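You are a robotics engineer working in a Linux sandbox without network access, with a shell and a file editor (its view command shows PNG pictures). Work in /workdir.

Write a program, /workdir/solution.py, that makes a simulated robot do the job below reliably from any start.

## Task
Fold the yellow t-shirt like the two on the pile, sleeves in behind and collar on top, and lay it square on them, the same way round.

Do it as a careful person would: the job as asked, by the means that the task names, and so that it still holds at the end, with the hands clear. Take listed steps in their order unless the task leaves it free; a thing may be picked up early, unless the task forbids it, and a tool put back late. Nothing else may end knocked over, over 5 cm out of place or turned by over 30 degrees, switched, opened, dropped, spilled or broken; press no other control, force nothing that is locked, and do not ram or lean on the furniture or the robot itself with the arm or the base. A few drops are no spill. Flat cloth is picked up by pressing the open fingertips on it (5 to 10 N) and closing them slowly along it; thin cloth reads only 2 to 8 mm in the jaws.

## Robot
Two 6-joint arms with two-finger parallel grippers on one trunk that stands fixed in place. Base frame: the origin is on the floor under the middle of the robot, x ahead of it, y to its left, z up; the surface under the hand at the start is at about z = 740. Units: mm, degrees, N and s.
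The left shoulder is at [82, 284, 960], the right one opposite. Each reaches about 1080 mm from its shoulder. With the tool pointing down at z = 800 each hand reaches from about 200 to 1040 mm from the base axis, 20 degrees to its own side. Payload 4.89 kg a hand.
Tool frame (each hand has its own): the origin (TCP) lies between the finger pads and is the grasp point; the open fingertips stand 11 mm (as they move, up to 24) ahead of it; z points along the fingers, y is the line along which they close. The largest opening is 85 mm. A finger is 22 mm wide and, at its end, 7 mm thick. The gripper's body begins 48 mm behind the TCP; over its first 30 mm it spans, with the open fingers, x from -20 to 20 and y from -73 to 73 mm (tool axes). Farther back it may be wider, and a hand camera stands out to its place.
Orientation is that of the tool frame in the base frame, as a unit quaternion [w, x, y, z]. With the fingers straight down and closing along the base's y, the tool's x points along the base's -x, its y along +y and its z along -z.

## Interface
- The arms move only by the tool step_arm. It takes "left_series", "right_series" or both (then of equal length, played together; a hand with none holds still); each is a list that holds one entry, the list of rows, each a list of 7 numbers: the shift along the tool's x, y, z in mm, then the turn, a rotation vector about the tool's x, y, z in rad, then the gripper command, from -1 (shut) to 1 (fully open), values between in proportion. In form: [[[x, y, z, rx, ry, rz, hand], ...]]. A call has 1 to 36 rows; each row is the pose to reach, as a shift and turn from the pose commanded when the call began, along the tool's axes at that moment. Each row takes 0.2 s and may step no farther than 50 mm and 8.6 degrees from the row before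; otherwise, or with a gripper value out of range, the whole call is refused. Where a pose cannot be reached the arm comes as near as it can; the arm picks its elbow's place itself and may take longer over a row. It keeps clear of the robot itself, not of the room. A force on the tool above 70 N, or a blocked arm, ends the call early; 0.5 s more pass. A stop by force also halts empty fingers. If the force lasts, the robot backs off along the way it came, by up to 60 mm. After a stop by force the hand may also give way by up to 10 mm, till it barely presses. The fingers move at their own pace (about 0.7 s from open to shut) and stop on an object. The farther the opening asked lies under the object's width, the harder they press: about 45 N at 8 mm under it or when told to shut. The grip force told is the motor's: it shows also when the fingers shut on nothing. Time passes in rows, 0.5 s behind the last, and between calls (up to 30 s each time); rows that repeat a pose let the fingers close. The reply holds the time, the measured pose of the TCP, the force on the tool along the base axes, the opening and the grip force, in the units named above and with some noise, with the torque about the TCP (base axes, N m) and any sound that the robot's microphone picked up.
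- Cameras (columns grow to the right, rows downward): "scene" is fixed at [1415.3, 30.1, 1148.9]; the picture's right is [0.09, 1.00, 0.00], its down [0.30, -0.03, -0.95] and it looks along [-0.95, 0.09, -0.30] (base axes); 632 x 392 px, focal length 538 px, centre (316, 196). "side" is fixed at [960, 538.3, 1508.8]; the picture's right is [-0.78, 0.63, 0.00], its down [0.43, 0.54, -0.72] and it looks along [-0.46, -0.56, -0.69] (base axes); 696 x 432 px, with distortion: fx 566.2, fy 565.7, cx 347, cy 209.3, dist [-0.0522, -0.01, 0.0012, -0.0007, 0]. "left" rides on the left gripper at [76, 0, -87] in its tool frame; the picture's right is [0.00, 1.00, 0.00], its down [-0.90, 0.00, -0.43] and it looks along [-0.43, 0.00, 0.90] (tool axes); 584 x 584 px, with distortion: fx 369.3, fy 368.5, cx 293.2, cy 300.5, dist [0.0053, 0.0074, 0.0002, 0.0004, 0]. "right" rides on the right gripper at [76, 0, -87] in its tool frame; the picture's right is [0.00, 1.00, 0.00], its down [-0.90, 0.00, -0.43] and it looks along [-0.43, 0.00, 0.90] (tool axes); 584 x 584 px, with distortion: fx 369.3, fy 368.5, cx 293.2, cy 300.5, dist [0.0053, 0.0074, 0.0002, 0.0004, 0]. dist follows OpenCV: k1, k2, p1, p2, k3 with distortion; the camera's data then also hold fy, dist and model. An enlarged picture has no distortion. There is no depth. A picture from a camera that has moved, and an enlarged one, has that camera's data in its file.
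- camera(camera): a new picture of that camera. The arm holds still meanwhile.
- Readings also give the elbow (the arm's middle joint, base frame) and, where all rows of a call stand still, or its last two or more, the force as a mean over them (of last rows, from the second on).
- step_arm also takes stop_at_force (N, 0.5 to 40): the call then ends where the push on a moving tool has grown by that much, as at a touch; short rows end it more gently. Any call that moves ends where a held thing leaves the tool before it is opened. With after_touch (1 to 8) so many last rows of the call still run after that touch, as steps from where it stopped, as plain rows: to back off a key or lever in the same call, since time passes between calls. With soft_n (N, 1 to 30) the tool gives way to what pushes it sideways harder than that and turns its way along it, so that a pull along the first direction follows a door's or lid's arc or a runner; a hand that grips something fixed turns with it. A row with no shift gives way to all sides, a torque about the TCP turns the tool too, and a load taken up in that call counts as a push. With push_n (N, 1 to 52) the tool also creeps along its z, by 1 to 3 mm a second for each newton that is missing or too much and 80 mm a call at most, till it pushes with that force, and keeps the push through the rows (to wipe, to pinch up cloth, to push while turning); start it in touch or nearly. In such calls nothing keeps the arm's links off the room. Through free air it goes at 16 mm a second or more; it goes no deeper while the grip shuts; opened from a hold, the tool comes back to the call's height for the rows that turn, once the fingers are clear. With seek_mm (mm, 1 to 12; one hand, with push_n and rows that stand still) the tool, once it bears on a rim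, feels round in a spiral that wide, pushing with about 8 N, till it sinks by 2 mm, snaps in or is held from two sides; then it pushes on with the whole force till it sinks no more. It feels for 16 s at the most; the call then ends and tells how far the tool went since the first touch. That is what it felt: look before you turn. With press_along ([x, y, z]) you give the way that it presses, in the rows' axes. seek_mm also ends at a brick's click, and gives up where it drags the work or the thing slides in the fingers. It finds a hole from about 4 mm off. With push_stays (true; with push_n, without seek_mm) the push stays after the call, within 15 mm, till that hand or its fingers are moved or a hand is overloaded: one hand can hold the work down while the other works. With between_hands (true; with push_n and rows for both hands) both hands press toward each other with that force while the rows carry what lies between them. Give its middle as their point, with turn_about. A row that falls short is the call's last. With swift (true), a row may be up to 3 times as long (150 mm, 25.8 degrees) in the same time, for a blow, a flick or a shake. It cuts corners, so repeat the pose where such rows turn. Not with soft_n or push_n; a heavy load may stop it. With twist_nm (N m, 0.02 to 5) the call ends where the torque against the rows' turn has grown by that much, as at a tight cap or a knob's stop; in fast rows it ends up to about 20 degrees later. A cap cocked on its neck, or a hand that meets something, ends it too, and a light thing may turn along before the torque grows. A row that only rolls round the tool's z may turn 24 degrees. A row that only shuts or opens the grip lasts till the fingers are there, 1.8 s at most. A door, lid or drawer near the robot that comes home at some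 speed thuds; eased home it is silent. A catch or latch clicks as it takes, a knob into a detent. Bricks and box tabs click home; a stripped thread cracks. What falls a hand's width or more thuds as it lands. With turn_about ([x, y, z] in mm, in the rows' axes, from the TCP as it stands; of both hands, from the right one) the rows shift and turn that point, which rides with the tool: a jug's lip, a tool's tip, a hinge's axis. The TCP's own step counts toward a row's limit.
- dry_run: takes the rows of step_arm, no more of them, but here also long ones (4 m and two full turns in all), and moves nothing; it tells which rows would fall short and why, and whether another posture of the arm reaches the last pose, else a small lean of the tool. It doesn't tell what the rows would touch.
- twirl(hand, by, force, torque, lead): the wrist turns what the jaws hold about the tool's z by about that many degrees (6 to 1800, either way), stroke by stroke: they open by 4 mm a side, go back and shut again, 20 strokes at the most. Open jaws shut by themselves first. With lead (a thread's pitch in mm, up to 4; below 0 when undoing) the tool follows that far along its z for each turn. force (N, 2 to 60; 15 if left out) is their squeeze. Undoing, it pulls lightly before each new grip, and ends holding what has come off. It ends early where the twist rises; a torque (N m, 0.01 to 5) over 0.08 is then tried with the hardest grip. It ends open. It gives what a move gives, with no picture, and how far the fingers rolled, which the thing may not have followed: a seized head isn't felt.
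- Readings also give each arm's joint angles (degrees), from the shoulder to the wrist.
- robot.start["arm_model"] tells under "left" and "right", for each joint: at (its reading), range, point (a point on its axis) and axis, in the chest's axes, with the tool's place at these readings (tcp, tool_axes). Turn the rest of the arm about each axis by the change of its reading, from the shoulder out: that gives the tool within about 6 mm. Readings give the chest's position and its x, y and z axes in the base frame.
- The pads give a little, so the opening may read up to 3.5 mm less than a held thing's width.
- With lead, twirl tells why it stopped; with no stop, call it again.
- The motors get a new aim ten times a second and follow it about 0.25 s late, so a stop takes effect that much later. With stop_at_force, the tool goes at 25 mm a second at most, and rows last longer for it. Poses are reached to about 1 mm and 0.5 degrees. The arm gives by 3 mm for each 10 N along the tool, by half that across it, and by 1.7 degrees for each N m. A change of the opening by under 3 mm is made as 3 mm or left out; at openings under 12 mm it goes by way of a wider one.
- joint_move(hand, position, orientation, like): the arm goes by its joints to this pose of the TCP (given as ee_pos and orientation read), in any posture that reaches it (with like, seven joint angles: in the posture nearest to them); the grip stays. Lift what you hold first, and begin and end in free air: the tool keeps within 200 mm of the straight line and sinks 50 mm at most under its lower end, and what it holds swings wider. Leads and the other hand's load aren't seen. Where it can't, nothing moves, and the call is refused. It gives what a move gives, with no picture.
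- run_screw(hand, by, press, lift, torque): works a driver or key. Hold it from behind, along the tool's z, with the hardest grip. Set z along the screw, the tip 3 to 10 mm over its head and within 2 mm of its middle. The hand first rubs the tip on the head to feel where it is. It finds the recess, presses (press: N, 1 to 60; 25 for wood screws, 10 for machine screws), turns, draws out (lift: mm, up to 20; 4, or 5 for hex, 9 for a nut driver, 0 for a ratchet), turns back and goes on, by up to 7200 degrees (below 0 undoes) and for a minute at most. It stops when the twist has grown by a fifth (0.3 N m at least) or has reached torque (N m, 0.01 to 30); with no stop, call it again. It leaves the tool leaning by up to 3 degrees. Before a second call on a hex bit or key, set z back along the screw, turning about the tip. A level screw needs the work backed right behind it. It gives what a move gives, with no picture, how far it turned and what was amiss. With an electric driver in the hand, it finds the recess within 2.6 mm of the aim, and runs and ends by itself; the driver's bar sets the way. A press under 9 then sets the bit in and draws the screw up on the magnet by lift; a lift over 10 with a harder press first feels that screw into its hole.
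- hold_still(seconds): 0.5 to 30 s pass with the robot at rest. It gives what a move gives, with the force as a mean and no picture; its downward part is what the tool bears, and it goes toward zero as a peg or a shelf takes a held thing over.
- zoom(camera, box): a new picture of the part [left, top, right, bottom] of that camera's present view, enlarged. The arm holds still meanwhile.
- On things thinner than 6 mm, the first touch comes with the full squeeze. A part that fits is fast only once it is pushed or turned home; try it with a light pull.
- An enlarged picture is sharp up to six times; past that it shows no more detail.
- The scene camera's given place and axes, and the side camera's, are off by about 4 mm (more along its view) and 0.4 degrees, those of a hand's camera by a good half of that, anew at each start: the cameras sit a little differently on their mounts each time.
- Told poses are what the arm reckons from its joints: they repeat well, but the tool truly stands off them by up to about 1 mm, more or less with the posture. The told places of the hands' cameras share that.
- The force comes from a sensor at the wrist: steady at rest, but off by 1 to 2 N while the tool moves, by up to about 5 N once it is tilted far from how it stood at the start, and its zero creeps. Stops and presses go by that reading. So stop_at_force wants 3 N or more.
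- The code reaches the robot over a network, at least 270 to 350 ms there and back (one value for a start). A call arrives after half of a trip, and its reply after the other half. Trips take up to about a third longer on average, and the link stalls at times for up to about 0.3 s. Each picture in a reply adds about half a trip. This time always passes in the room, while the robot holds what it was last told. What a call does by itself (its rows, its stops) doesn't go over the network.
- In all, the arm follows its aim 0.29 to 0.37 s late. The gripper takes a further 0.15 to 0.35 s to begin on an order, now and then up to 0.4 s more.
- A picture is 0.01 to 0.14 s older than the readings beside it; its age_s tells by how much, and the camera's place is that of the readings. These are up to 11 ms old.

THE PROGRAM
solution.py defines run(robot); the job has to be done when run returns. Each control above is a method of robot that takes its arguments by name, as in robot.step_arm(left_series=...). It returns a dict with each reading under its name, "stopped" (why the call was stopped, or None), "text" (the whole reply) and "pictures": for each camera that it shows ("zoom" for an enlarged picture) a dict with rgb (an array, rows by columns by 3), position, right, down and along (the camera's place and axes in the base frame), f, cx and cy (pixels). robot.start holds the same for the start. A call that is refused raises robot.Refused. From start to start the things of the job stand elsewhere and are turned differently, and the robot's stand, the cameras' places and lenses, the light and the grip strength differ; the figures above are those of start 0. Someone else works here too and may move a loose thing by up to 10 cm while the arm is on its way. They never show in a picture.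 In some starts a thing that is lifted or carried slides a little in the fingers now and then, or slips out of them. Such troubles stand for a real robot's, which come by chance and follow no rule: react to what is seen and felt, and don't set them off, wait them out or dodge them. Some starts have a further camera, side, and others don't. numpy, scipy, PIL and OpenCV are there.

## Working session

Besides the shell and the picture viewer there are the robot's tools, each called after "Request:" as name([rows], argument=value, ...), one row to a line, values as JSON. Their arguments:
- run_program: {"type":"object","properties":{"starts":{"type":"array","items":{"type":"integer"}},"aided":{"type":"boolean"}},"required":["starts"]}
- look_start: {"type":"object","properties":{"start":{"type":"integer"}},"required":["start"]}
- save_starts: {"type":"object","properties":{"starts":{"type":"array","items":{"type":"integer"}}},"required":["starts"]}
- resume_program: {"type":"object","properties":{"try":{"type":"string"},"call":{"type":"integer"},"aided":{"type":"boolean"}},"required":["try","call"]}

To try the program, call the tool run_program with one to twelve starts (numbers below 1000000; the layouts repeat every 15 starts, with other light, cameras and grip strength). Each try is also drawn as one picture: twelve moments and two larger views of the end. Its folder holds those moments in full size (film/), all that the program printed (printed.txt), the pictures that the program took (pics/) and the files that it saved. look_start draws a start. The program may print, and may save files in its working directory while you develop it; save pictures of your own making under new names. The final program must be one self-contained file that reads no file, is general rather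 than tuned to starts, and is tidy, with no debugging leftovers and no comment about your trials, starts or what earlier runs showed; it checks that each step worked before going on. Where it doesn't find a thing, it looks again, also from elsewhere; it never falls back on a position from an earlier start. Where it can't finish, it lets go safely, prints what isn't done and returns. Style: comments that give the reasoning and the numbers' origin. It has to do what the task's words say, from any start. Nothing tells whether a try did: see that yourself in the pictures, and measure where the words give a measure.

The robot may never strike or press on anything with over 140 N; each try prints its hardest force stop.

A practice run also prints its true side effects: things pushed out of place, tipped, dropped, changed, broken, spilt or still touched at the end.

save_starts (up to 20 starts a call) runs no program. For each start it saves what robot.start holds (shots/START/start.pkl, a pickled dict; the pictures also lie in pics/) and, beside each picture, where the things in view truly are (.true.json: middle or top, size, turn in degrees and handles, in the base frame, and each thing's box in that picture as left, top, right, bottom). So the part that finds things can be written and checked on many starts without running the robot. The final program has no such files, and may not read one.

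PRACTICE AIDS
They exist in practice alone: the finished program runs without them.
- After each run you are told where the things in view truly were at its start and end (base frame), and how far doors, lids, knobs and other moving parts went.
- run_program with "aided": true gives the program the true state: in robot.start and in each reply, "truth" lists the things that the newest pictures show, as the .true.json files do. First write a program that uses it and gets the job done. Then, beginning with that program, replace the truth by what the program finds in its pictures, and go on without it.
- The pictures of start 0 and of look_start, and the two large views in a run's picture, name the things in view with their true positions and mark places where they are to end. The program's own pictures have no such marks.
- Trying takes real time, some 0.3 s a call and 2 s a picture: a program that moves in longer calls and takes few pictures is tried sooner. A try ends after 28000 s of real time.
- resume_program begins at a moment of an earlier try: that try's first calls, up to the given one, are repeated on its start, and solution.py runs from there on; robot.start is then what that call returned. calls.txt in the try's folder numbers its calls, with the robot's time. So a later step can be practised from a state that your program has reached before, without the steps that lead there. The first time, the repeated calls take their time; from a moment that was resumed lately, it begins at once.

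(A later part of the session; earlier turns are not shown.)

```bash
cd /workdir; sed -n 1,450p src/d_job.py
```

```text
# ---------------------------------------------------------------- the job

PRESS = 1.3          # mm that the fingertips are sent under the table top: 5 to 10 N on the cloth
TUNE = dict(plean=16, plow=1.5, longer=11, round=17, bite=64, press=3.5, scoop=5, push=10, share=0.75, slant=0, hbite=32, hpress=4, hscoop=5, inset=11, both=1, extra=4, cextra=10, drop=24, open=34, back=4)
SPREAD = 70.0        # mm from the folded shirt's middle line to either hand, about 25 inside its sides
RIM = 9.0            # mm by which a folded shirt's rounded rim makes it look small from above


class Hold:
    """A way of holding the shirt up: the mm between the hands, that they part by at a time and
    that hang under them; and, as (u, v) from the hands, half of the cloth that a lay leaves and
    where fingers come down next."""

    def __init__(self, span, step, hang, cloth, fingers):
        self.span, self.step, self.hang, self.cloth, self.fingers = span, step, hang, cloth, fingers


# The shirt is 315 mm wide, 420 over its sleeves and 425 long.
BY_ENDS = Hold(420, 22, 330, ((0, -15), (110, -15), (215, -15), (180, 60), (165, 160), (0, 130), (60, 265), (165, 265)),
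               ((150, 290),))
BY_HEM = Hold(285, 11, 410, ((0, -15), (80, -15), (160, -15), (160, 40), (160, 90), (160, 140), (160, 190), (170, 225),
                         (195, 250), (210, 310), (175, 355), (120, 380), (0, 130), (0, 270), (55, 405)),
              ((0, -32), (176, 15), (215, 295), (80, 420)))


def over(value):
    return np.maximum(value, 0)


class Job:
    def __init__(self, robot):
        self.hands = Hands(robot)
        self.lanes = {hand: self.hands.at[hand][1] for hand in HANDS}
        self.room = Grid(vec(650, -100), vec(600, 1100), 5.0)
        self.coarse = Grid(vec(600, -100), vec(460, 900), 20.0)
        self.level = TABLE
        self.last_grips = []
        self.home = None                 # the pile's own frame, while it stands elsewhere
        self.cover = None                # the shirt's outline in the pile's frame, while it lies on it
        self.lays = 0

    # ------------------------------------------------------------ finding things

    def survey(self):
        """Map the table and the arms' reach, and feel how high table and pile are."""
        self.search()
        self.low = {hand: self.lean_needed(hand, TABLE + 10) for hand in HANDS}
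        self.high = {hand: self.lean_needed(hand, TABLE + BY_HEM.hang + 15) for hand in HANDS}
        self.main = min(HANDS, key=lambda hand: norm(self.pile_at - self.hands.arm[hand].base[:2]))
        self.feel_heights()

    def search(self):
        """Look over the whole table for the shirt and the pile."""
        hands, pictures = self.hands, []
        # Looking down and ahead is enough as a rule; then to either side.
        for yaw, lean in ((0, -20), (0, 15), (40, 10), (-40, 10)):
            hands.move({hand: [pose((470, self.lanes[hand]), TABLE + 510, yaw, WIDE, lean * way(yaw))] for hand in HANDS})
            hands.settle()
            pictures += [hands.picture(hand) for hand in HANDS]
            if len(pictures) > 2 and self.map_table(pictures):
                return
        raise GiveUp("the yellow shirt and the pile were not both found")

    def map_table(self, pictures):
        views = [self.room.view(picture, TABLE) for picture in pictures]
        bare = [seen & ~morph(is_yellow(rgb), cv2.MORPH_DILATE, 1) for rgb, seen in views]
        green = sum(np.minimum(greenness(rgb), 25) * shown for (rgb, _), shown in zip(views, bare)) / np.maximum(sum(bare), 1)
        table = np.pad(largest(morph(morph(green > 11, cv2.MORPH_CLOSE, 2), cv2.MORPH_OPEN, 4)), 60)
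        # Along x and y, bridge up to 500 mm that things on it hide, and cut off what is under 200 long.
        table = ndimage.binary_closing(table, np.ones((101, 1))) | ndimage.binary_closing(table, np.ones((1, 101)))
        table = ndimage.binary_opening(ndimage.binary_opening(table, np.ones((41, 1))), np.ones((1, 41)))[60:-60, 60:-60]
        views = [self.room.view(picture, TABLE + 10) for picture in pictures]
        yellow, red = (largest(table & morph(np.any([test(rgb) & seen for rgb, seen in views], 0), cv2.MORPH_OPEN, 2))
                       for test in (is_yellow, is_red))
        if min(yellow.sum(), red.sum()) * self.room.cell ** 2 < 120 ** 2:
            return False
        self.shirt_at, self.pile_at = self.room.xy[yellow].mean(0), self.room.xy[red].mean(0)
        self.table = self.room.depth(table)
        return True

    def lean_needed(self, hand, z):
        """A map of the lean that the hand needs to be at height z; 500 where none will do."""
        xy, base = self.coarse.xy.reshape(-1, 2), self.hands.arm[hand].base
        needed = np.full(len(xy), 500.0)
        for lean in sorted(range(-42, 67, 6), key=abs):
            rest = np.flatnonzero(needed == 500)
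            out, poses = xy[rest] - base[:2], np.zeros((len(rest), 7))
            poses[:, XY], poses[:, Z], poses[:, YAW] = xy[rest], z, bearing(out.T) - 90 * np.sign(base[1])
            poses[:, LEAN] = lean * out / norm(out)[:, None]
            needed[rest[self.hands.can(hand, poses)]] = abs(lean)
        return needed.reshape(self.coarse.shape)

    def feel_heights(self):
        hands, top = self.hands, TABLE + 40                # two folded shirts
        for _ in range(4):
            self.pile = self.find_pile(self.pile_at, top)
            if self.pile is None:
                self.search()
                continue
            felt = hands.feel(self.main, self.pile.frame.origin, top)
            self.pile = felt and felt > TABLE + 20 and self.find_pile(self.pile.frame.origin, felt)
            if self.pile:
                break
        else:
            raise GiveUp("the top of the pile was not found")
        hands.ground = lambda xy: np.where(self.pile.distance(xy) < 20, self.pile.top, self.level)
        # A bare spot, near where the work will be.
        xy = self.room.xy
        bare = xy[(self.table > 80) & (self.pile.distance(xy) > 90) & (norm(xy - self.shirt_at) > 280)]
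        level = hands.feel(self.main, bare[np.argmin(norm(bare - vec(480, self.pile.frame.origin[1])))], TABLE)
        if level is None:
            raise GiveUp("the table was not felt")
        self.level = level

    def find_pile(self, near, top):
        for height in (380, 520, 620):
            pile = Pile(Grid(near, 300, 1.0), self.hands.look(lift(near, top), height, hands=self.by_reach(near)), top)
            if pile.found:
                near = pile.frame.origin
                if pile.whole:
                    return pile
        return None

    def see_pile(self):
        """Where the pile is now. Where the shirt hides it, the shirt's own outline has to tell;
        failing that, it is taken to be where it was last seen or pushed."""
        known = self.pile
        if self.cover is not None:
            frame, misfit = self.see_stack().follow(known.frame, *self.cover)
            if misfit < 8 and norm(frame.origin - known.frame.origin) < 110:
                known.frame = frame
            return
        pile = self.find_pile(known.frame.origin, known.top)
        if pile and max(abs(pile.width - known.width), abs(pile.length - known.length)) < 12:
            known.frame = Frame(pile.frame.origin, pile.frame.axis * np.sign(pile.frame.axis @ known.frame.axis))

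    def see_stack(self):
        self.shirt_at = self.pile.frame.origin
        return self.see_shirt(520, self.pile.top - self.level + 15)

    def by_reach(self, xy):
        return sorted(HANDS, key=lambda hand: self.coarse.read(self.low[hand], xy, 500) - 15 * (hand == self.main))

    def see_shirt(self, height=620, z=5):
        """The whole shirt from above, with its outline z mm over the table."""
        for _ in range(4):
            picture = self.hands.look(lift(self.shirt_at, self.level), height, hands=self.by_reach(self.shirt_at))
            cloth = Cloth(Grid(self.shirt_at, 400, 2.0), [picture], self.level + z)
            if cloth.found:
                off, self.shirt_at = norm(cloth.centre - self.shirt_at), cloth.centre
                if cloth.whole and off < 130:
                    return cloth
            else:
                self.search()
            height = 680
        raise GiveUp("the yellow shirt is not in sight")

    def can_pinch(self, grip):
        """Whether both fingers would come down on the table."""
        fingers = grip.fingers()
        return min(self.room.read(self.table, fingers).min(), self.pile.distance(fingers).min() - 8) > self.hands.reserve

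    # ------------------------------------------------------------ opening it out

    def open_out(self):
        """Lift and lay the shirt until it lies flat on its front; gives its outline and hem."""
        self.cover = None
        while self.lays < 30:
            self.lays += 1
            try:
                cloth = self.see_shirt()
                # A t-shirt is about 1.7 times as wide open as folded.
                hem = find_hem(cloth, 1.35 * self.pile.width, 1.95 * self.pile.width)
                if hem and self.is_flat(cloth, hem) and not self.is_face_up(cloth, hem) and self.can_finish(hem.frame):
                    return cloth, hem
                if self.pile.distance(cloth.centre) < 0:
                    self.take_off_pile()
                elif not (hem and self.lay_by_hem(cloth, hem)):
                    self.lay_by_ends(cloth)
            except Mishap:
                self.put_down()
        raise GiveUp("the shirt could not be laid out flat")

    def is_flat(self, cloth, hem):
        """Full length, straight sides up to the armpits, and a sleeve out on either side."""
        length, half = cloth.reach(hem.frame.origin, hem.frame.axis), hem.width / 2
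        heights = length * np.linspace(0.1, 0.5, 5)
        # The pile's corner or the table's edge may hide a little of a seam.
        seams = np.array([hem.frame.at(side * half, heights) for side in (1, -1)])
        free = (self.pile.distance(seams) > 10) & (self.room.read(self.table, seams) > 0)
        bulge = abs(cloth.sides(hem.frame, heights) - half)
        sleeves = cloth.sides(hem.frame, length * np.linspace(0.62, 0.85, 6))
        shoulders = cloth.sides(hem.frame, [length * 0.87])
        return (1.22 < length / hem.width < 1.42 and (bulge < np.where(free, 14, 30)).all()
                and sleeves.max(1).min() > half + 15 and shoulders.min() > 0.75 * half)

    def is_face_up(self, cloth, hem):
        """The print is on the chest. None if the shirt is too short, as its top is then turned over."""
        if cloth.reach(hem.frame.origin, hem.frame.axis) < 1.1 * hem.width:
            return None
        return cloth.shows_print(hem.frame.at(0, 0.88 * hem.width))

    def lay_by_hem(self, cloth, hem):
        along = hem.line[1]
        left, right = (edge_grip(hem.corner[side] + side * 17 * along, left_of(along), 26, 14) for side in (1, -1))
        # Laid on away from its collar it keeps the same side down; laid towards it, it turns over.
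        spins = {True: (0,), False: (180,), None: (180, 0)}[self.is_face_up(cloth, hem)]
        return any(self.lay_out(cloth, (left, right.reversed()), BY_HEM, bearing(hem.frame.axis) + spin) for spin in spins)

    def lay_by_ends(self, cloth):
        # Views from both sides cut away what a tall heap hides of the table between its limbs.
        target, pictures = lift(cloth.centre, self.level), [cloth.picture]
        for side in (1, -1):
            aside = vec(-60, 170 * side)
            pictures.append(self.hands.look(target, 430, aside, self.by_reach(cloth.centre + aside)))
        cloth = Cloth(Grid(cloth.centre, 400, 2.0), pictures, self.level + 6)
        if not cloth.found:
            return
        ends = cloth.ends(self.can_pinch)
        pairs = [pair for pair in itertools.combinations(ends, 2) if norm(pair[0].xy - pair[1].xy) > 150]

        def merit(pair):
            again = all(any(norm(grip.xy - xy) < 60 for xy in self.last_grips) for grip in pair)
            # A long straight edge between two ends is most likely the hem.
            chord = norm(pair[0].xy - pair[1].xy)
            straight = 1.2 < chord / self.pile.width < 1.9 and cloth.joins(pair[0].xy, pair[1].xy)
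            return sum(grip.merit for grip in pair) + min(chord, 320) / 500 + 0.5 * straight - again

        for pair in sorted(pairs, key=merit, reverse=True)[:3]:
            if self.lay_out(cloth, pair, BY_ENDS):
                return
        self.drag(cloth, sorted(ends, key=lambda grip: -grip.merit))

    def places_to_lay(self, hold, natural=None):
        """Where the hands could end a lay, best first: (cost, their middle, the way they go)."""
        ends, found = self.room.xy[::2, ::2][self.table[::2, ::2] > 0], []
        ends = ends[self.coarse.read(self.low[self.main], ends, 500) < 400]
        for heading in [*range(130, 231, 10), *range(-55, 56, 5)]:
            frame = Frame((0, 0), -way(heading))

            def room(u, v):
                xy = ends + frame.at(u, v)
                return self.room.read(self.table, xy, -99), self.pile.distance(xy)

            def lean(maps, hand, u, v):
                return self.coarse.read(maps[hand], ends + frame.at(u, v), 500)

            # Costs count as degrees of lean. Hands side by side have the most room.
            cost = 0.15 * abs(wrap(2 * heading)) / 2 + 0.01 * norm(ends - self.pile.frame.origin)
            # The last lay must go roughly the way that the pile's collar points, and the one before
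            # it the opposite way. Two hands can only turn the shirt round in steps.
            astray = abs(wrap(heading - bearing(self.pile.frame.axis)))
            if natural is None:
                cost += 40 * (astray < 90)
            else:
                cost += 0.5 * over(abs(wrap(heading - natural)) - 55) + 1.5 * over(astray - 70)
            for hand, side in zip(HANDS, np.sign(frame.across[1]) * vec(1, -1)):
                # Cloth may hang over the table's edge a little, but fingers need the table under them.
                for u, v in hold.cloth:
                    inside, clear = room(side * u, v)
                    cost += 0.15 * over(10 - inside) + over(-25 - inside) + 0.1 * over(30 - clear) + over(8 - clear)
                for u, v in hold.fingers:
                    inside, clear = room(side * u, v)
                    cost += 0.3 * over(35 - inside) + 1.5 * over(12 - inside) + 0.2 * over(45 - clear) + 2 * over(18 - clear)
                    cost += 0.6 * lean(self.low, hand if natural is None else self.main, side * u, v)
                # Where the shirt's far end first comes down.
                for u in (50, 150):
                    inside, clear = room(side * u, hold.hang + 35)
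                    cost += 0.03 * over(-inside) + 0.1 * over(-clear)
                start = side * hold.span / 2, hold.hang + 35
                cost += 0.5 * lean(self.low, hand, start[0], 0) + 0.2 * lean(self.high, hand, *start)
                cost += over(200 - self.off_other_arm(hand, ends + frame.at(*start)))
                if natural is not None:
                    # Both hands will have to come down at the hem, and then at the shoulders.
                    cost += 0.5 * over(lean(self.low, hand, side * SPREAD, -10) - 15)
                    cost += 0.25 * over(340 - self.off_other_arm(hand, ends + frame.at(side * SPREAD, hold.hang)))
            for _ in range(8):
                k = cost.argmin()
                found.append((cost[k], ends[k], heading))
                cost[norm(ends - ends[k]) < 25] = np.inf
        return sorted(found, key=lambda place: place[0])

    def off_other_arm(self, hand, xy):
        """Mm from the other arm's base. Its shoulder and upper arm fill the room around and beyond it."""
        off = xy - self.hands.arm[other(hand)].base[:2]
        return np.hypot(off[:, 0], over(off[:, 1] * (1 if hand == "left" else -1)))

    def lay_way(self, end, heading, span, length, flips):
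        """Both hands' waypoints, from where the shirt hangs just clear of the table to its release.
        They go down at 35 degrees until its end trails, then at 45, at which it lies down without
        being dragged or left slack. Unflipped, the hands' cameras are on the outside."""
        ahead, ways = way(heading), {}
        across = left_of(ahead) * np.sign(ahead[0])
        for hand, side, flip in zip(HANDS, (1, -1), flips):
            xy = end + side * across * span / 2
            yaw = self.hands.yaw_for(hand, xy - ahead * length / 2, bearing(-side * across) + flip)
            ways[hand] = [pose(xy - back * ahead, self.level + height, yaw, opening, -lean * ahead)
                          for back, height, lean, opening in (
                              (length + 35, length + 15, 36, 0), (length - 55, length - 50, 30, 0),
                              (40, 50, 28, 0), (0, 15, 28, 0), (0, 15, 28, 28), (-26, 30, 22, 28), (-26, 130, 0, 28))]
        return ways

    def plan_lay(self, grips, hold, natural):
        """The best lay that both arms can do: their pinches, their way up, and lay_way's arguments.
        Each grip closes square to the way in which its cloth will be pulled, to its own right."""
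        hands, apart = self.hands, np.clip(norm(grips[0].xy - grips[1].xy) - 15, 150, hold.span)
        with hands.keeping(0):
            pinches = {(hand, grip, flip): hands.pinch_way(hand, grip, self.level - PRESS, flip)
                       for hand in HANDS for grip in grips for flip in (0, 180)}
        dead_ends = 0
        for cost, end, heading in self.places_to_lay(hold, natural):
            if cost > 300 or dead_ends > 20:
                break
            spin = 0 if natural is None else wrap(heading - natural)
            to_left = way(heading - spin + 90 * np.sign(way(heading)[0]))
            pair = sorted(grips, key=lambda grip: -grip.xy @ to_left)
            for flips in itertools.product((0, 180), repeat=2):
                pinch = {hand: pinches[hand, grip, flip] for hand, grip, flip in zip(HANDS, pair, flips)}
                if not all(pinch.values()):
                    continue
                narrow, wide = (self.lay_way(end, heading, width, hold.hang, flips) for width in (apart, hold.span + 15))
                # Up first, so that the cloth leaves the table before it is carried anywhere near the pile.
                up = {}
                for hand in HANDS:
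                    first, top = pinch[hand][-1], narrow[hand][0]
                    up[hand] = [altered(first, z=first[Z] + 30),
                                altered(0.7 * first + 0.3 * top, z=self.level + 0.85 * hold.hang), top]
                if (hands.fit({hand: up[hand] + wide[hand] for hand in HANDS})
                        and hands.rows({hand: pinch[hand] + up[hand] + wide[hand] for hand in HANDS})):
                    last = natural is not None and way(heading) @ self.pile.frame.axis > 0
                    if not last or self.can_finish(Frame(end + 18 * way(heading), -way(heading))):
                        return pinch, up, end, heading, flips
                    dead_ends += 1
                    break
        return None

    def make_room(self, cloth, plan):
        """Slide the pile aside, if that lets `plan` succeed."""
        self.see_pile()
        steps = np.array([(u, 0.0) for u in (-130, 130, -260, 260, -390, 390)])
        # The shirt is about to be lifted, so the pile and the fingers may brush it.
        with self.hands.keeping(-35):
            costs = self.pushes((0, 0), steps, cloth.edge[::8])[0] + self.pushes(steps, self.way_home())[0]
        for step in steps[costs < 90]:
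            with self.pile_imagined_at(step):
                helps = plan()
            if helps:
                self.slide_pile([step])
                return True
        return False

    def lay_out(self, cloth, grips, hold, natural=None):
        """Lift the shirt by two grips, pull it taut between them and lay it down. False if the
        hands can't. `natural` is the heading that leaves the wanted side down with no turn."""
        def planned(reserve):
            with self.hands.keeping(reserve):
                return self.plan_lay(grips, hold, natural)

        if not all(map(self.can_pinch, grips)):
            return False
        for reserve in (20, 10, 0):
            plan = planned(reserve)
            if not plan and natural is not None and self.make_room(cloth, functools.partial(planned, reserve)):
                plan = planned(reserve) or planned(0)
            if plan:
                break
        else:
            return False
        hands, (pinch, up, end, heading, flips), span = self.hands, plan, hold.span + 15

        def lay(width, shift=(0, 0)):
            return self.lay_way(Frame(end, way(heading)).at(*shift), heading, width, hold.hang, flips)

        self.last_grips = [grip.xy for grip in grips]
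        hands.pinch(pinch)
        self.shirt_at = end - way(heading) * hold.cloth[-1][1] / 2
        hands.move(up)
        taut = self.pull_taut(lambda width: {hand: way_[:1] for hand, way_ in lay(width).items()}, hold)
        # If the hands are not as far apart as planned, the arms may need the lay to end elsewhere.
        shifts = sorted(itertools.product((0, (span - taut) / 2, (taut - span) / 2, 25, -25), (0, -25)), key=norm)
        lays = [lay(taut, shift) for shift in shifts] + [lay(min(taut, span))]
        hands.move(next((ways for ways in lays if hands.rows(ways, 42)), lays[-1]), stride=42)
        self.last_grips = [hands.at[hand][XY] for hand in HANDS]
        return True

    def pull_taut(self, parted, hold):
        """Part the hands until the cloth pulls with 1 N, and give their distance. A weak grip lets
        go at 3 N, which is as little as a moving hand can feel: so they go by steps and feel at
        rest. Once it is straight, the cloth takes about 10 mm a newton."""
        hands, slack = self.hands, np.inf
        while True:
            hands.settle()
            between = hands.at["right"][XY] - hands.at["left"][XY]
            width, pull = norm(between), (hands.force("left") - hands.force("right"))[:2] @ unit(between) / 2
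            slack = min(slack, pull)
            log('pull', width, round(pull - slack, 2), hands.force("left").tolist(), hands.force("right").tolist())
            # Well short of the span, it is more likely noise or a twist, which a harder pull undoes.
            if pull - slack > np.interp(width / hold.span, (0.8, 0.97), (2.0, 0.9)):
                return width - 10 * over(pull - slack - 1)
            if width > hold.span + 110 or not hands.rows(parted(width + hold.step)):
                return width
            hands.move(parted(width + hold.step))

    def drag(self, cloth, ends):
        """With one hand, draw the shirt out to where both can work on it: by one of these grips, or
        else by any part."""
        pile = self.pile
        spots = sorted(cloth.grid.xy[::10, ::10][cloth.depth[::10, ::10] > 16], key=lambda xy: -norm(xy - cloth.centre))
        for grip in [*ends, *(Grip(xy, pile.frame.across, 50) for xy in spots)]:
            on_pile = pile.distance(grip.fingers()).min() < -20
            if not (on_pile or self.can_pinch(grip)):
                continue
            for hand, flip in itertools.product(self.by_reach(grip.xy), (0, 180)):
                pinch = self.hands.pinch_way(hand, grip, pile.top if on_pile else self.level - PRESS, flip)
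                if pinch and self.hands.strain(hand, pinch) < np.inf:
                    self.hands.pinch({hand: pinch})
                    self.draw_out(hand)
                    self.see_pile()
                    return
        raise GiveUp("no part of the shirt is within reach")

    def take_off_pile(self):
        """A pinch across the very tip of the collar takes no other layer, so the folds fall open."""
        cloth, frame = self.see_stack(), self.pile.frame
        u, v = frame.own(cloth.edge)
        tips = [cloth.edge[np.argmax(v - 0.3 * abs(u - side * 45))] for side in (1, -1)]
        self.drag(cloth, [Grip(tip - 12 * frame.axis, frame.across, 44) for tip in tips if self.lays % 3])

    def put_down(self):
        """Open the hands and lift them. What hangs from one is first drawn out along the table."""
        hands = self.hands
        for _ in range(3):
            try:
                high = [hand for hand in HANDS if hands.holds(hand) and hands.at[hand][Z] > self.level + 60]
                for hand in HANDS:
                    if hand not in high[-1:] and hands.at[hand][OPENING] == 0:
                        hands.let_go(hand)
                if high:
                    self.draw_out(high[-1])
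                return
            except Mishap:
                continue
        raise GiveUp("the shirt could not be laid down")

    def draw_out(self, hand):
        hands, now = self.hands, self.hands.at[hand]
        _, end, heading = self.places_to_lay(BY_ENDS)[0]
        self.shirt_at = middle = end - 130 * way(heading)
```

```bash
cd /workdir; sed -n 451,892p src/d_job.py
```

```text
        side = left_of(way(heading)) * np.sign(way(heading)[0]) * np.sign(hands.arm[hand].base[1])
        for (back, height), flip in itertools.product(((240, 480), (120, 420), (0, 380), (-100, 300)), (0, 180)):
            yaw = hands.yaw_for(hand, middle, bearing(side) + flip)
            way_ = [altered(now, z=max(now[Z], self.level + 250)), pose(middle - back * side, self.level + height, yaw, 0),
                    pose(middle + 170 * side, self.level + 45, yaw, 0), pose(middle + 200 * side, self.level + 15, yaw, 0)]
            if hands.strain(hand, way_) < np.inf:
                hands.move({hand: way_})
                break
        hands.let_go(hand)

    # ------------------------------------------------------------ folding

    def fold_ways(self, hand, onwards, edge, inward, goal, bite, onto):
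        """A hand's ways, as (pinch, arc), to turn an edge over so that it comes to lie at `goal`,
        pointing `onwards`, and to let it go `onto` mm over the table."""
        # Where the outer finger has no room beside the edge, it comes down on the cloth.
        for outside in (12, 5, -5, -15, -25, -35, -45):
            bite = max(bite, 24 - outside)
            grip = edge_grip(edge, inward, bite, outside)
            if self.can_pinch(grip):
                break
        else:
            return
        travel, spin = (goal - bite * onwards) - (edge + bite * inward), wrap(bearing(onwards) - bearing(inward))
        for flip in (0, 180):
            pinch = self.hands.pinch_way(hand, grip, self.level - PRESS, flip)
            if pinch:
                first = pinch[-1]
                arc = [altered(first, xy=first[XY] + share * travel, z=self.level + share * onto + rise * norm(travel),
                               yaw=first[YAW] + share * spin, lean=first[LEAN] - lean * onwards)
                       for share, rise, lean in ARC]
                yield pinch, arc + release(arc[-1], onwards, bite)

    def fold(self, onwards, edges):
        """Turn two edges over at once, which leaves the straightest fold; if the hands can't, the first."""
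        hands, plans = self.hands, []
        if len(edges) == 2 and TUNE["both"]:
            for order in (HANDS, HANDS[::-1]):
                for ways in itertools.product(*(self.fold_ways(hand, onwards, *edge) for hand, edge in zip(order, edges))):
                    rows = hands.rows({hand: pinch + arc for hand, (pinch, arc) in zip(order, ways)})
                    leans = [norm(pinch[0][LEAN]) for pinch, _ in ways]
                    if rows and max(leans) < 32:
                        plans.append((len(rows["left"]) + sum(leans), dict(zip(order, ways))))
        if not plans:
            plans = [(hands.strain(hand, pinch + arc) + 8 * (hand != self.main), {hand: (pinch, arc)})
                     for hand in HANDS for pinch, arc in self.fold_ways(hand, onwards, *edges[0])]
        strain, plan = min(plans, key=lambda plan: plan[0], default=(np.inf, None))
        if strain == np.inf:
            raise Mishap("an edge is out of reach")
        log('fold', list(plan), [np.round(norm(p[0][0][LEAN])) for p in plan.values()])
        try:
            hands.pinch({hand: pinch for hand, (pinch, _) in plan.items()})
            hands.move({hand: arc for hand, (_, arc) in plan.items()}, stride=32)
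        except Mishap:
            for hand in plan:
                hands.let_go(hand)         # the next look tells what is left to do

    def fold_sides(self, cloth, hem):
        """Fold both sides onto the back, to the pile's width, each by its sleeve and its hem."""
        frame, half = hem.frame, (self.pile.width + RIM) / 2
        length = cloth.reach(frame.origin, frame.axis)
        for side in (1, -1):
            for tries in itertools.count():
                edges = [part(cloth, frame, side, half, hem.width, length) for part in (self.sleeve, self.corner)]
                edges = [edge for edge in edges if side * frame.own(edge[0])[0] > half + 22]
                if not edges:
                    break
                if tries == 6:
                    raise Mishap("a side does not stay folded")
                self.fold(-side * frame.across, [(*edge[:3], edge[3] + 2 * over(tries - 1), edge[4]) for edge in edges])
                # The other half's outline, which this fold leaves alone, tells if the shirt has shifted.
                u, v = frame.own(cloth.edge[::4])
                cloth = self.see_shirt(560, 8)
                frame, misfit = cloth.follow(frame, u[side * u < 30], v[side * u < 30])
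                if misfit > 8:
                    raise Mishap("the shirt is out of shape")
        return cloth, frame.axis

    @staticmethod
    def sleeve(cloth, frame, side, half, width, length):
        extra = TUNE['extra']
        v = TUNE['share'] * length
        out = cloth.reach(frame.at(0, v), side * frame.across)
        goal = frame.at(side * (2 * (half - extra) - out + 9), v + TUNE['slant'])
        return frame.at(side * out, v), -side * frame.across, goal, 22, 21

    @staticmethod
    def corner(cloth, frame, side, half, width, length, up=30):
        extra = TUNE['cextra']
        u, v = frame.own(cloth.edge)
        k = np.argmax(side * u - 0.8 * v)
        low, edge, high = cloth.edge[(k - side * np.array([5, up // 2, up // 2 + 14])) % len(u)]
        goal = frame.at(side * (2 * (half - extra) - width / 2 + 9), up + 5)
        return edge, side * left_of(unit(low - high)), goal, 18, 17

    def side_by_side(self, grips, path, press, scoop):
        """Both hands' pinches at two grips on one edge, and their waypoints along a path; None if
        they can't follow it. The path's poses are for the point midway between the hands, with the
        angle by which the pair has turned as their yaw."""
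        hands, grips = self.hands, sorted(grips, key=lambda grip: -grip.xy[1])
        half = dict(zip(HANDS, np.outer((0.5, -0.5), grips[1].end - grips[0].end)))

        # The cameras go on the outside. The wrists lean apart as far as they need to, and the
        # fingers trail less than the path asks where the robot's own shoulders are in the way.
        @functools.cache
        def pinches(splay):
            pinch = {hand: self.can_pinch(grip) and hands.pinch_way(
                hand, grip, self.level - press, 180 * (left_of(half[hand]) @ grip.across < 0),
                splay * unit(half[hand]) - scoop * grip.across) for hand, grip in zip(HANDS, grips)}
            return all(pinch.values()) and hands.fit(pinch) and pinch

        for trail, splay in itertools.product((1, 0.6, 0.2), range(0, int(29 - 0.7 * hands.reserve), 7)):
            pinch, onward = pinches(splay), {hand: [] for hand in HANDS}
            if not pinch:
                continue
            for hand, middle in itertools.product(HANDS, path):
                # A pinch gathers the cloth a little; 2 mm more a side keep it straight.
                inward = way(bearing(half[hand]) + middle[YAW])
                # From more upright fingers the edge falls shorter, by about half a mm a degree.
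                further = -0.5 * (1 - trail) * middle[LEAN]
                onward[hand].append(altered(middle, middle[XY] + further - (norm(half[hand]) + 2) * inward,
                                            yaw=middle[YAW] + pinch[hand][-1][YAW], lean=trail * middle[LEAN] + splay * inward))
            if hands.fit(onward) and hands.rows({hand: pinch[hand] + onward[hand] for hand in HANDS}, 32):
                self.used = trail, splay
                return pinch, onward
        return None

    def plan_hem(self, frame, corners, length):
        """The hands' pinches and waypoints that fold the hem up so that the shirt can then be carried
        to the pile, and its middle. The frame lies on the hem; `corners` are the (u, v) to grip."""
        ahead, bite, folded = frame.axis, TUNE["hbite"], self.pile.length + RIM + TUNE['longer']
        # Where a side's flap stands out beyond the hem, the bite is deeper by as much.
        grips = [edge_grip(frame.at(u, v), ahead, bite - min(v, 0), 13) for u, v in corners]
        spin = wrap(bearing(frame.across) - bearing(grips[0].end - grips[1].end))
        # The round of the fold takes up 11 mm of either half.
        travel = 2 * (length - folded - TUNE["round"] - bite) * ahead
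        # The hands first draw the shirt straight and square, and further if its shoulders lie too
        # near the robot or the table's edge.
        for drawn in range(15, 201, 35):
            if self.room.read(self.table, frame.at(vec(-80, 80), length + 10 - drawn)).min() < self.hands.reserve:
                continue
            path = [pose(frame.at(0, bite - drawn), self.level + 12, spin, 0)]
            path += [pose(path[0][XY] + share * travel, self.level + share * 36 + rise * norm(travel), spin, 0, -lean * ahead)
                     for share, rise, lean in ARC]
            middle = frame.at(0, length - folded / 2 - drawn)
            plan = self.side_by_side(grips, path + release(path[-1], ahead, bite), TUNE["hpress"], TUNE["hscoop"])
            self.hused = plan and (self.used, drawn)
            if plan and self.plan_stack(Frame(middle, ahead), folded, folded / 2 - 18) is not None:
                return *plan, middle
        return None

    def can_finish(self, frame):
        """Whether a shirt that lies flat with its hem at this frame can be folded and stacked."""
        return frame.axis @ self.pile.frame.axis < 0 and self.plan_hem(frame, ((80, 0), (-80, 0)), BY_HEM.hang + 20) is not None

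    def with_reserve(self, planner, *arguments):
        """A plan with as much room for errors as can be had; None if there is none at all."""
        for reserve in (12, 0):
            with self.hands.keeping(reserve):
                plan = planner(*arguments)
            if plan is not None:
                return plan
        return None

    def fold_hem(self, cloth, axis):
        """With both hands, fold the hem up to the shoulders."""
        for _ in range(3):
            middle, width, length = cloth.oblong(axis)
            if length < 1.2 * self.pile.length:
                return cloth, middle.axis
            if length < 1.7 * self.pile.length or abs(width - self.pile.width - RIM) > 30:
                break
            # The hem's middle is the body's own edge. The hands go to the very corners, where
            # body and flap are one: further in, a pinch may take only the flap.
            hem = Frame(middle.at(0, -np.median([cloth.run(middle.at(u, 0), -middle.axis) for u in (-20, 0, 20)])), middle.axis)
            corners = []
            for side, reaches in zip((1, -1), cloth.sides(hem, (20, 35, 50))):
                u = side * min(reaches.min() - TUNE["inset"], width / 2 - 10)
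                corners.append((u, 60 - cloth.run(hem.at(u, 60), -hem.axis)))
            log('hem corners', np.array(corners), hem.own(cloth.edge)[1].max())
            plan = self.with_reserve(self.plan_hem, hem, corners, hem.own(cloth.edge)[1].max())
            if plan is None:
                break
            try:
                self.hands.pinch(plan[0])
                self.hands.move(plan[1], stride=32)
                self.shirt_at = plan[2]
            except Mishap:
                self.put_down()
            cloth = self.see_shirt(520, 15)
        raise Mishap("the hem could not be folded up")

    # ------------------------------------------------------------ onto the pile

    @staticmethod
    def measure(cloth, axis):
        """A folded shirt's frame and length, and the v of its shoulders' edge at the hands."""
        frame, _, length = cloth.oblong(axis)
        return frame, length, np.mean([cloth.run(frame.at(side * SPREAD, 0), frame.axis) for side in (1, -1)])

    def plan_carry(self, frame, length, shoulders):
        """Lift the folded shirt by its shoulders, hem and all, and lay it down over its fold,
        which turns its front up."""
        back, ends = -frame.axis, [frame.at(side * SPREAD, 0) for side in (1, -1)]
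        bite, top, target = TUNE["bite"], self.pile.top, self.pile.frame
        grips = [edge_grip(end - shoulders * back, back, bite, min(16, WIDE - bite)) for end in ends]
        start, hang = frame.at(0, shoulders - bite), length / 2 + shoulders - bite + 12
        ahead, end = target.axis, target.at(0, shoulders - bite + TUNE['back'])
        spin = wrap(bearing(ahead) - bearing(back))
        path = [pose(start + 10 * back, self.level + 45, 0, 0),
                pose(start + 0.6 * hang * back, self.level + hang + 15, 0, 0),
                pose(start + 0.7 * hang * back, top + hang + 35, 0, 0)]
        path += [pose(end - behind * ahead, top + height, spin, 0, -lean * ahead)
                 for behind, height, lean in ((hang + 25, hang + 25, 0), (hang - 5, hang - 8, 7), (0.55 * hang, 0.68 * hang, 18),
                                              (30, 58, 32), (0, TUNE['drop'], 35))]
        return self.side_by_side(grips, path + release(path[-1], ahead, bite, TUNE['open']), TUNE["press"], TUNE["scoop"])

    def plan_stack(self, frame, length, shoulders):
        """The pile's best way, as stops (u, v), to where both hands can lay this folded shirt on it."""
        pile, half = self.pile, vec(self.pile.width, self.pile.length) / 2
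        u, v = np.meshgrid(np.linspace(-0.5, 0.5, 5) * (pile.width + RIM), np.linspace(-0.5, 0.5, 5) * length)
        goals = np.array(list(itertools.product(np.arange(-600.0, 601, 20), np.arange(-400.0, 401, 20))))
        # It goes there directly, or by way of its own place if it has been moved before.
        shirt, vias = frame.at(u.ravel(), v.ravel()), np.array([(0, 0), self.way_home()])
        costs, corners = zip(*(self.pushes(via, goals, shirt) for via in vias))
        costs = costs + self.pushes((0, 0), vias, shirt)[0][:, None]
        cost = costs.min(0) + self.pushes(goals, self.way_home())[0]
        # Up to 15 degrees of lean do no harm.
        for (hand, side), end in itertools.product(zip(HANDS, np.sign(pile.frame.across[1]) * vec(1, -1)), (1, -1)):
            place = pile.frame.place(goals + (side * SPREAD, end * (half[1] - 45)))
            cost += over(self.coarse.read(self.low[hand], place, 500) - 15)
        for _ in range(6):
            k = cost.argmin()
            if cost[k] > 130 + 4 * TUNE["push"]:
                break
            with self.pile_imagined_at(goals[k]):
                if self.plan_carry(frame, length, shoulders):
                    route = costs[:, k].argmin()
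                    return vias[route], corners[route][k], goals[k]
            cost[norm(goals - goals[k]) < 35] = np.inf
        return None

    @contextlib.contextmanager
    def pile_imagined_at(self, shift):
        """Plan as if the pile had been pushed to this (u, v)."""
        here, home = self.pile.frame, self.home
        self.pile.frame, self.home = Frame(here.at(*shift), here.axis), home or here
        try:
            yield
        finally:
            self.pile.frame, self.home = here, home

    def way_home(self):
        return vec(0, 0) if self.home is None else vec(*self.pile.frame.own(self.home.origin))

    def pushes(self, starts, goals, things=()):
        """What it costs to push the pile from each start to its goal, given as (u, v) from where it is
        now, and where that way turns. It goes across and along, in the better order, and has to stay
        on the table and clear of these points. Costs count as degrees of lean."""
        frame, half = self.pile.frame, vec(self.pile.width, self.pile.length) / 2
        starts, goals = np.broadcast_arrays(starts, goals)
        corners = np.array([np.where(first, goals, starts) for first in ((1, 0), (0, 1))])
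        cost = np.zeros(corners.shape[:2])
        for start, end in ((starts, corners), (corners, goals)):
            ahead = np.sign(end - start)
            behind = start - ahead * (half + 50)
            leg = TUNE["push"] + 0.01 * norm(end - start)
            leg += np.min([self.push_lean(hand, frame.place(behind), frame.place(ahead) - frame.origin) for hand in HANDS], 0)
            for corner in itertools.product((1, -1), repeat=2):
                leg += over(-self.room.read(self.table, frame.place(end + corner * half), -99))
            if len(things):
                points = np.column_stack(frame.own(things))[:, None, None]
                clear = np.minimum((abs(points - (start + end) / 2) - abs(end - start) / 2 - half).max(-1),
                                   norm(points - behind) - 30).min(0) - self.hands.reserve
                leg += 0.3 * over(45 - clear) + 8 * over(22 - clear)
            cost += leg * (norm(end - start) > 18)
        return cost.min(0), corners[cost.argmin(0), np.arange(cost.shape[1])]

    def push_lean(self, hand, xy, direction):
        """The lean that a hand needs at xy. Its fingers stand side by side as it pushes, so more than
        8 degrees of it to the side are out of the question."""
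        lean, out = self.coarse.read(self.low[hand], xy, 500), xy - self.hands.arm[hand].base[:2]
        aside = abs(out[..., 0] * direction[..., 1] - out[..., 1] * direction[..., 0]) / norm(out)
        return lean + 10 * over(lean * aside - 8)

    def push_pile(self, direction, distance, half):
        """Push the pile by its side, `half` from its middle, with both open fingertips, which keeps it
        from turning. They lead the hand, so that they touch only the lowest shirt, and keep under
        the middle of its rounded rim, or they would ride up on it."""
        hands, plans = self.hands, []
        touch = self.pile.frame.origin - (half + RIM / 2 + 11) * direction
        for hand, flip, lean in itertools.product(HANDS, (0, 180), (TUNE['plean'], 8)):
            low = [hands.pinch_pose(hand, touch + run * direction, self.level + TUNE['plow'], bearing(direction) + flip, WIDE, lean * direction)
                   for run in (-32, distance, distance - 32)]
            if all(step is not None for step in low):
                way_ = [altered(low[0], z=self.level + 150), *low, altered(low[-1], z=self.level + 150)]
                # A lean to the side lifts one of the fingers.
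                askew = sum(abs(step[LEAN] @ direction - TUNE['plean']) + 3 * abs(step[LEAN] @ left_of(direction)) for step in low[:2])
                plans.append((hands.strain(hand, way_) + askew, hand, way_))
        strain, hand, way_ = min(plans, key=lambda plan: plan[0], default=[np.inf] * 3)
        if strain == np.inf:
            raise GiveUp("no hand can push the pile")
        log('push', hand, way_[1], way_[2])
        hands.move({hand: [altered(hands.at[hand], z=max(hands.at[hand][Z], self.level + 150)), way_[0],
                           altered(way_[1], z=self.level + 95)]})
        hands.move({hand: [altered(way_[1], z=way_[1][Z] + 6)]}, stop_at_force=10)
        # The pile slides at a few newtons. After a stop, the next push starts from a new look.
        if hands.at[hand][Z] < way_[1][Z] + 14:
            hands.move({hand: way_[1:3]}, stop_at_force=25)
        pushed = over(distance - (way_[2][XY] - hands.at[hand][XY]) @ direction)
        self.pile.frame = Frame(self.pile.frame.origin + pushed * direction, self.pile.frame.axis)
        back = altered(hands.at[hand], xy=hands.at[hand][XY] - 32 * direction, z=hands.at[hand][Z] + 4)
        hands.move({hand: [back, altered(back, z=self.level + 150)]})

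    def slide_pile(self, stops):
        """Push the pile to each of these (u, v) in turn, until it is seen to be there."""
        pile = self.pile
        for goal in [pile.frame.at(*stop) for stop in stops]:
            for tries in itertools.count():
                # The pile turns to suit the fingers, so these keep to its first bearing.
                square = Frame(pile.frame.origin, (self.home or pile.frame).axis)
                off = vec(*square.own(goal))
                k = abs(off).argmax()
                if abs(off[k]) < 18:
                    break
                if tries == 8:
                    raise GiveUp("the pile does not slide where it should")
                self.home = self.home or pile.frame
                self.push_pile(np.sign(off[k]) * (square.across, square.axis)[k], abs(off[k]), (pile.width, pile.length)[k] / 2)
                self.see_pile()

    def return_pile(self):
        if self.home is not None:
            goal = self.way_home()
            self.slide_pile((self.pushes((0, 0), [goal])[1][0], goal))
            self.home = None

    def stack(self, cloth, axis):
        """Lay the folded shirt on the pile. That takes both hands, so a pile that only one of them
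        reaches is slid nearer for it."""
        self.see_pile()
        stops = self.with_reserve(self.plan_stack, *self.measure(cloth, axis))
        if stops is None:
            raise Mishap("the hands can't carry the shirt to the pile")
        self.slide_pile(stops)
        for _ in range(3):
            plan = self.plan_carry(*self.measure(self.see_shirt(520, 15), axis))
            if plan is None:
                break
            try:
                self.hands.pinch(plan[0])
            except Mishap:
                self.put_down()
                continue
            self.shirt_at = self.pile.frame.origin
            self.hands.move(plan[1], stride=32)
            cloth = self.see_stack()
            if self.pile.distance(cloth.centre) > -40:
                raise Mishap("the shirt came down beside the pile")
            self.cover = self.pile.frame.own(cloth.edge[::4])
            return
        raise Mishap("the folded shirt could not be picked up")

    def worst_flaw(self):
        """The shirt's worst flaw on the pile, as a share of what is allowed, and its name."""
        pile, cloth = self.pile, self.see_stack()
        if not cloth.shows_print(pile.frame.at(0, -0.15 * pile.length)):
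            return np.inf, "its front is not on top"
        frame, width, length = cloth.oblong(pile.frame.axis)
        size, outline = vec(pile.width, pile.length) + RIM, np.array(pile.frame.own(cloth.edge))
        low, high = outline.min(1), outline.max(1)
        # Where the pile shows beside the shirt, that tells the offset of their edges directly.
        red = morph(is_red(cloth.rgb) & ~cloth.mask, cv2.MORPH_OPEN, 2) & (pile.distance(cloth.grid.xy) < 60)
        both = np.hstack([outline, pile.frame.own(cloth.grid.xy[red])])
        # The shirt stands higher than the pile's rounded rim, and so hides 6 mm of it.
        offsets = np.r_[low + size / 2, high - size / 2, low - both.min(1) + 6, both.max(1) - high + 6]
        across, along = frame.own(cloth.edge)
        fold = [cloth.run(frame.at(share * width, 0), -frame.axis) for share in np.linspace(-0.4, 0.4, 9)]
        # The collar's seams and the lettering at the fold are dark lines that belong there.
        u, v = frame.own(cloth.grid.xy)
        plain = (np.hypot(u / 62, (v - length / 2) / 72) > 1) & (v > 38 - length / 2)
        # 25 and 15 mm are the task's limits. Neck and shoulders alone leave a tenth of the oblong empty.
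        flaws = [(abs(high - low - size).max() / 25, "it is not the size of the others"),
                 (abs(offsets).max() / 25, "its edges are off the pile's"),
                 ((abs(across).max() - width / 2) / 15, "a part of it sticks out"),
                 (abs(wrap(bearing(frame.axis) - bearing(pile.frame.axis))) / 8, "it lies askew"),
                 (np.ptp(fold) / 20, "its fold is crooked"),
                 ((1 - cloth.area / np.ptp(across) / np.ptp(along)) / 0.18, "it is not square"),
                 (cloth.creases(plain) / 700, "it is creased")]
        log('flaws', [round(float(f[0]), 2) for f in flaws])
        return max(flaws)

    # ------------------------------------------------------------ the whole job

    def work(self):
        self.survey()
        # A result near the limits is worth doing again at first, as the measures are good to 5 mm.
        for allowed in (0.8, 0.85, 0.95, 1, 1):
            try:
                self.stack(*self.fold_hem(*self.fold_sides(*self.open_out())))
                self.return_pile()
                flaw, reason = self.worst_flaw()
                if flaw <= allowed:
                    return
            except Mishap as mishap:
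                reason = mishap
                self.put_down()
            print("Not neat yet:", reason)
        raise GiveUp(reason)

    def leave(self):
        """Lay down what the hands hold, and bring the pile back if it was moved."""
        self.put_down()
        if self.home is not None:
            self.see_pile()
            self.return_pile()


# A fold's arc as (share of the way, rise over that way's length, trailing lean): up and down at
# about 50 degrees, so that the flap neither pulls nor pushes the rest. The fingers trail more and
# more, to leave the edge pointing onwards.
ARC = ((0.08, 0.2, 0), (0.28, 0.43, 6), (0.5, 0.58, 19), (0.72, 0.47, 29), (0.9, 0.22, 38), (1, 0, 42))


def release(last, onwards, bite, opening=22):
    """Waypoints that open the fingers and draw them off an edge, the way that it points."""
    free = altered(last, opening=opening)
    return [free, altered(free, xy=free[XY] + (bite + 10) * onwards, z=free[Z] + 8),
            altered(free, xy=free[XY] + (bite + 10) * onwards, z=free[Z] + 70, lean=0.5 * free[LEAN])]


def run(robot):
    job = Job(robot)
    try:
        job.work()
        print("The yellow t-shirt lies folded on the pile.")
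    except (GiveUp, Mishap, robot.Refused) as reason:
        print("Not done: the yellow t-shirt is not neatly on the pile;", reason)
        try:
            job.leave()
        except (GiveUp, Mishap, robot.Refused) as reason:
            print("Things could not all be put back;", reason)
```

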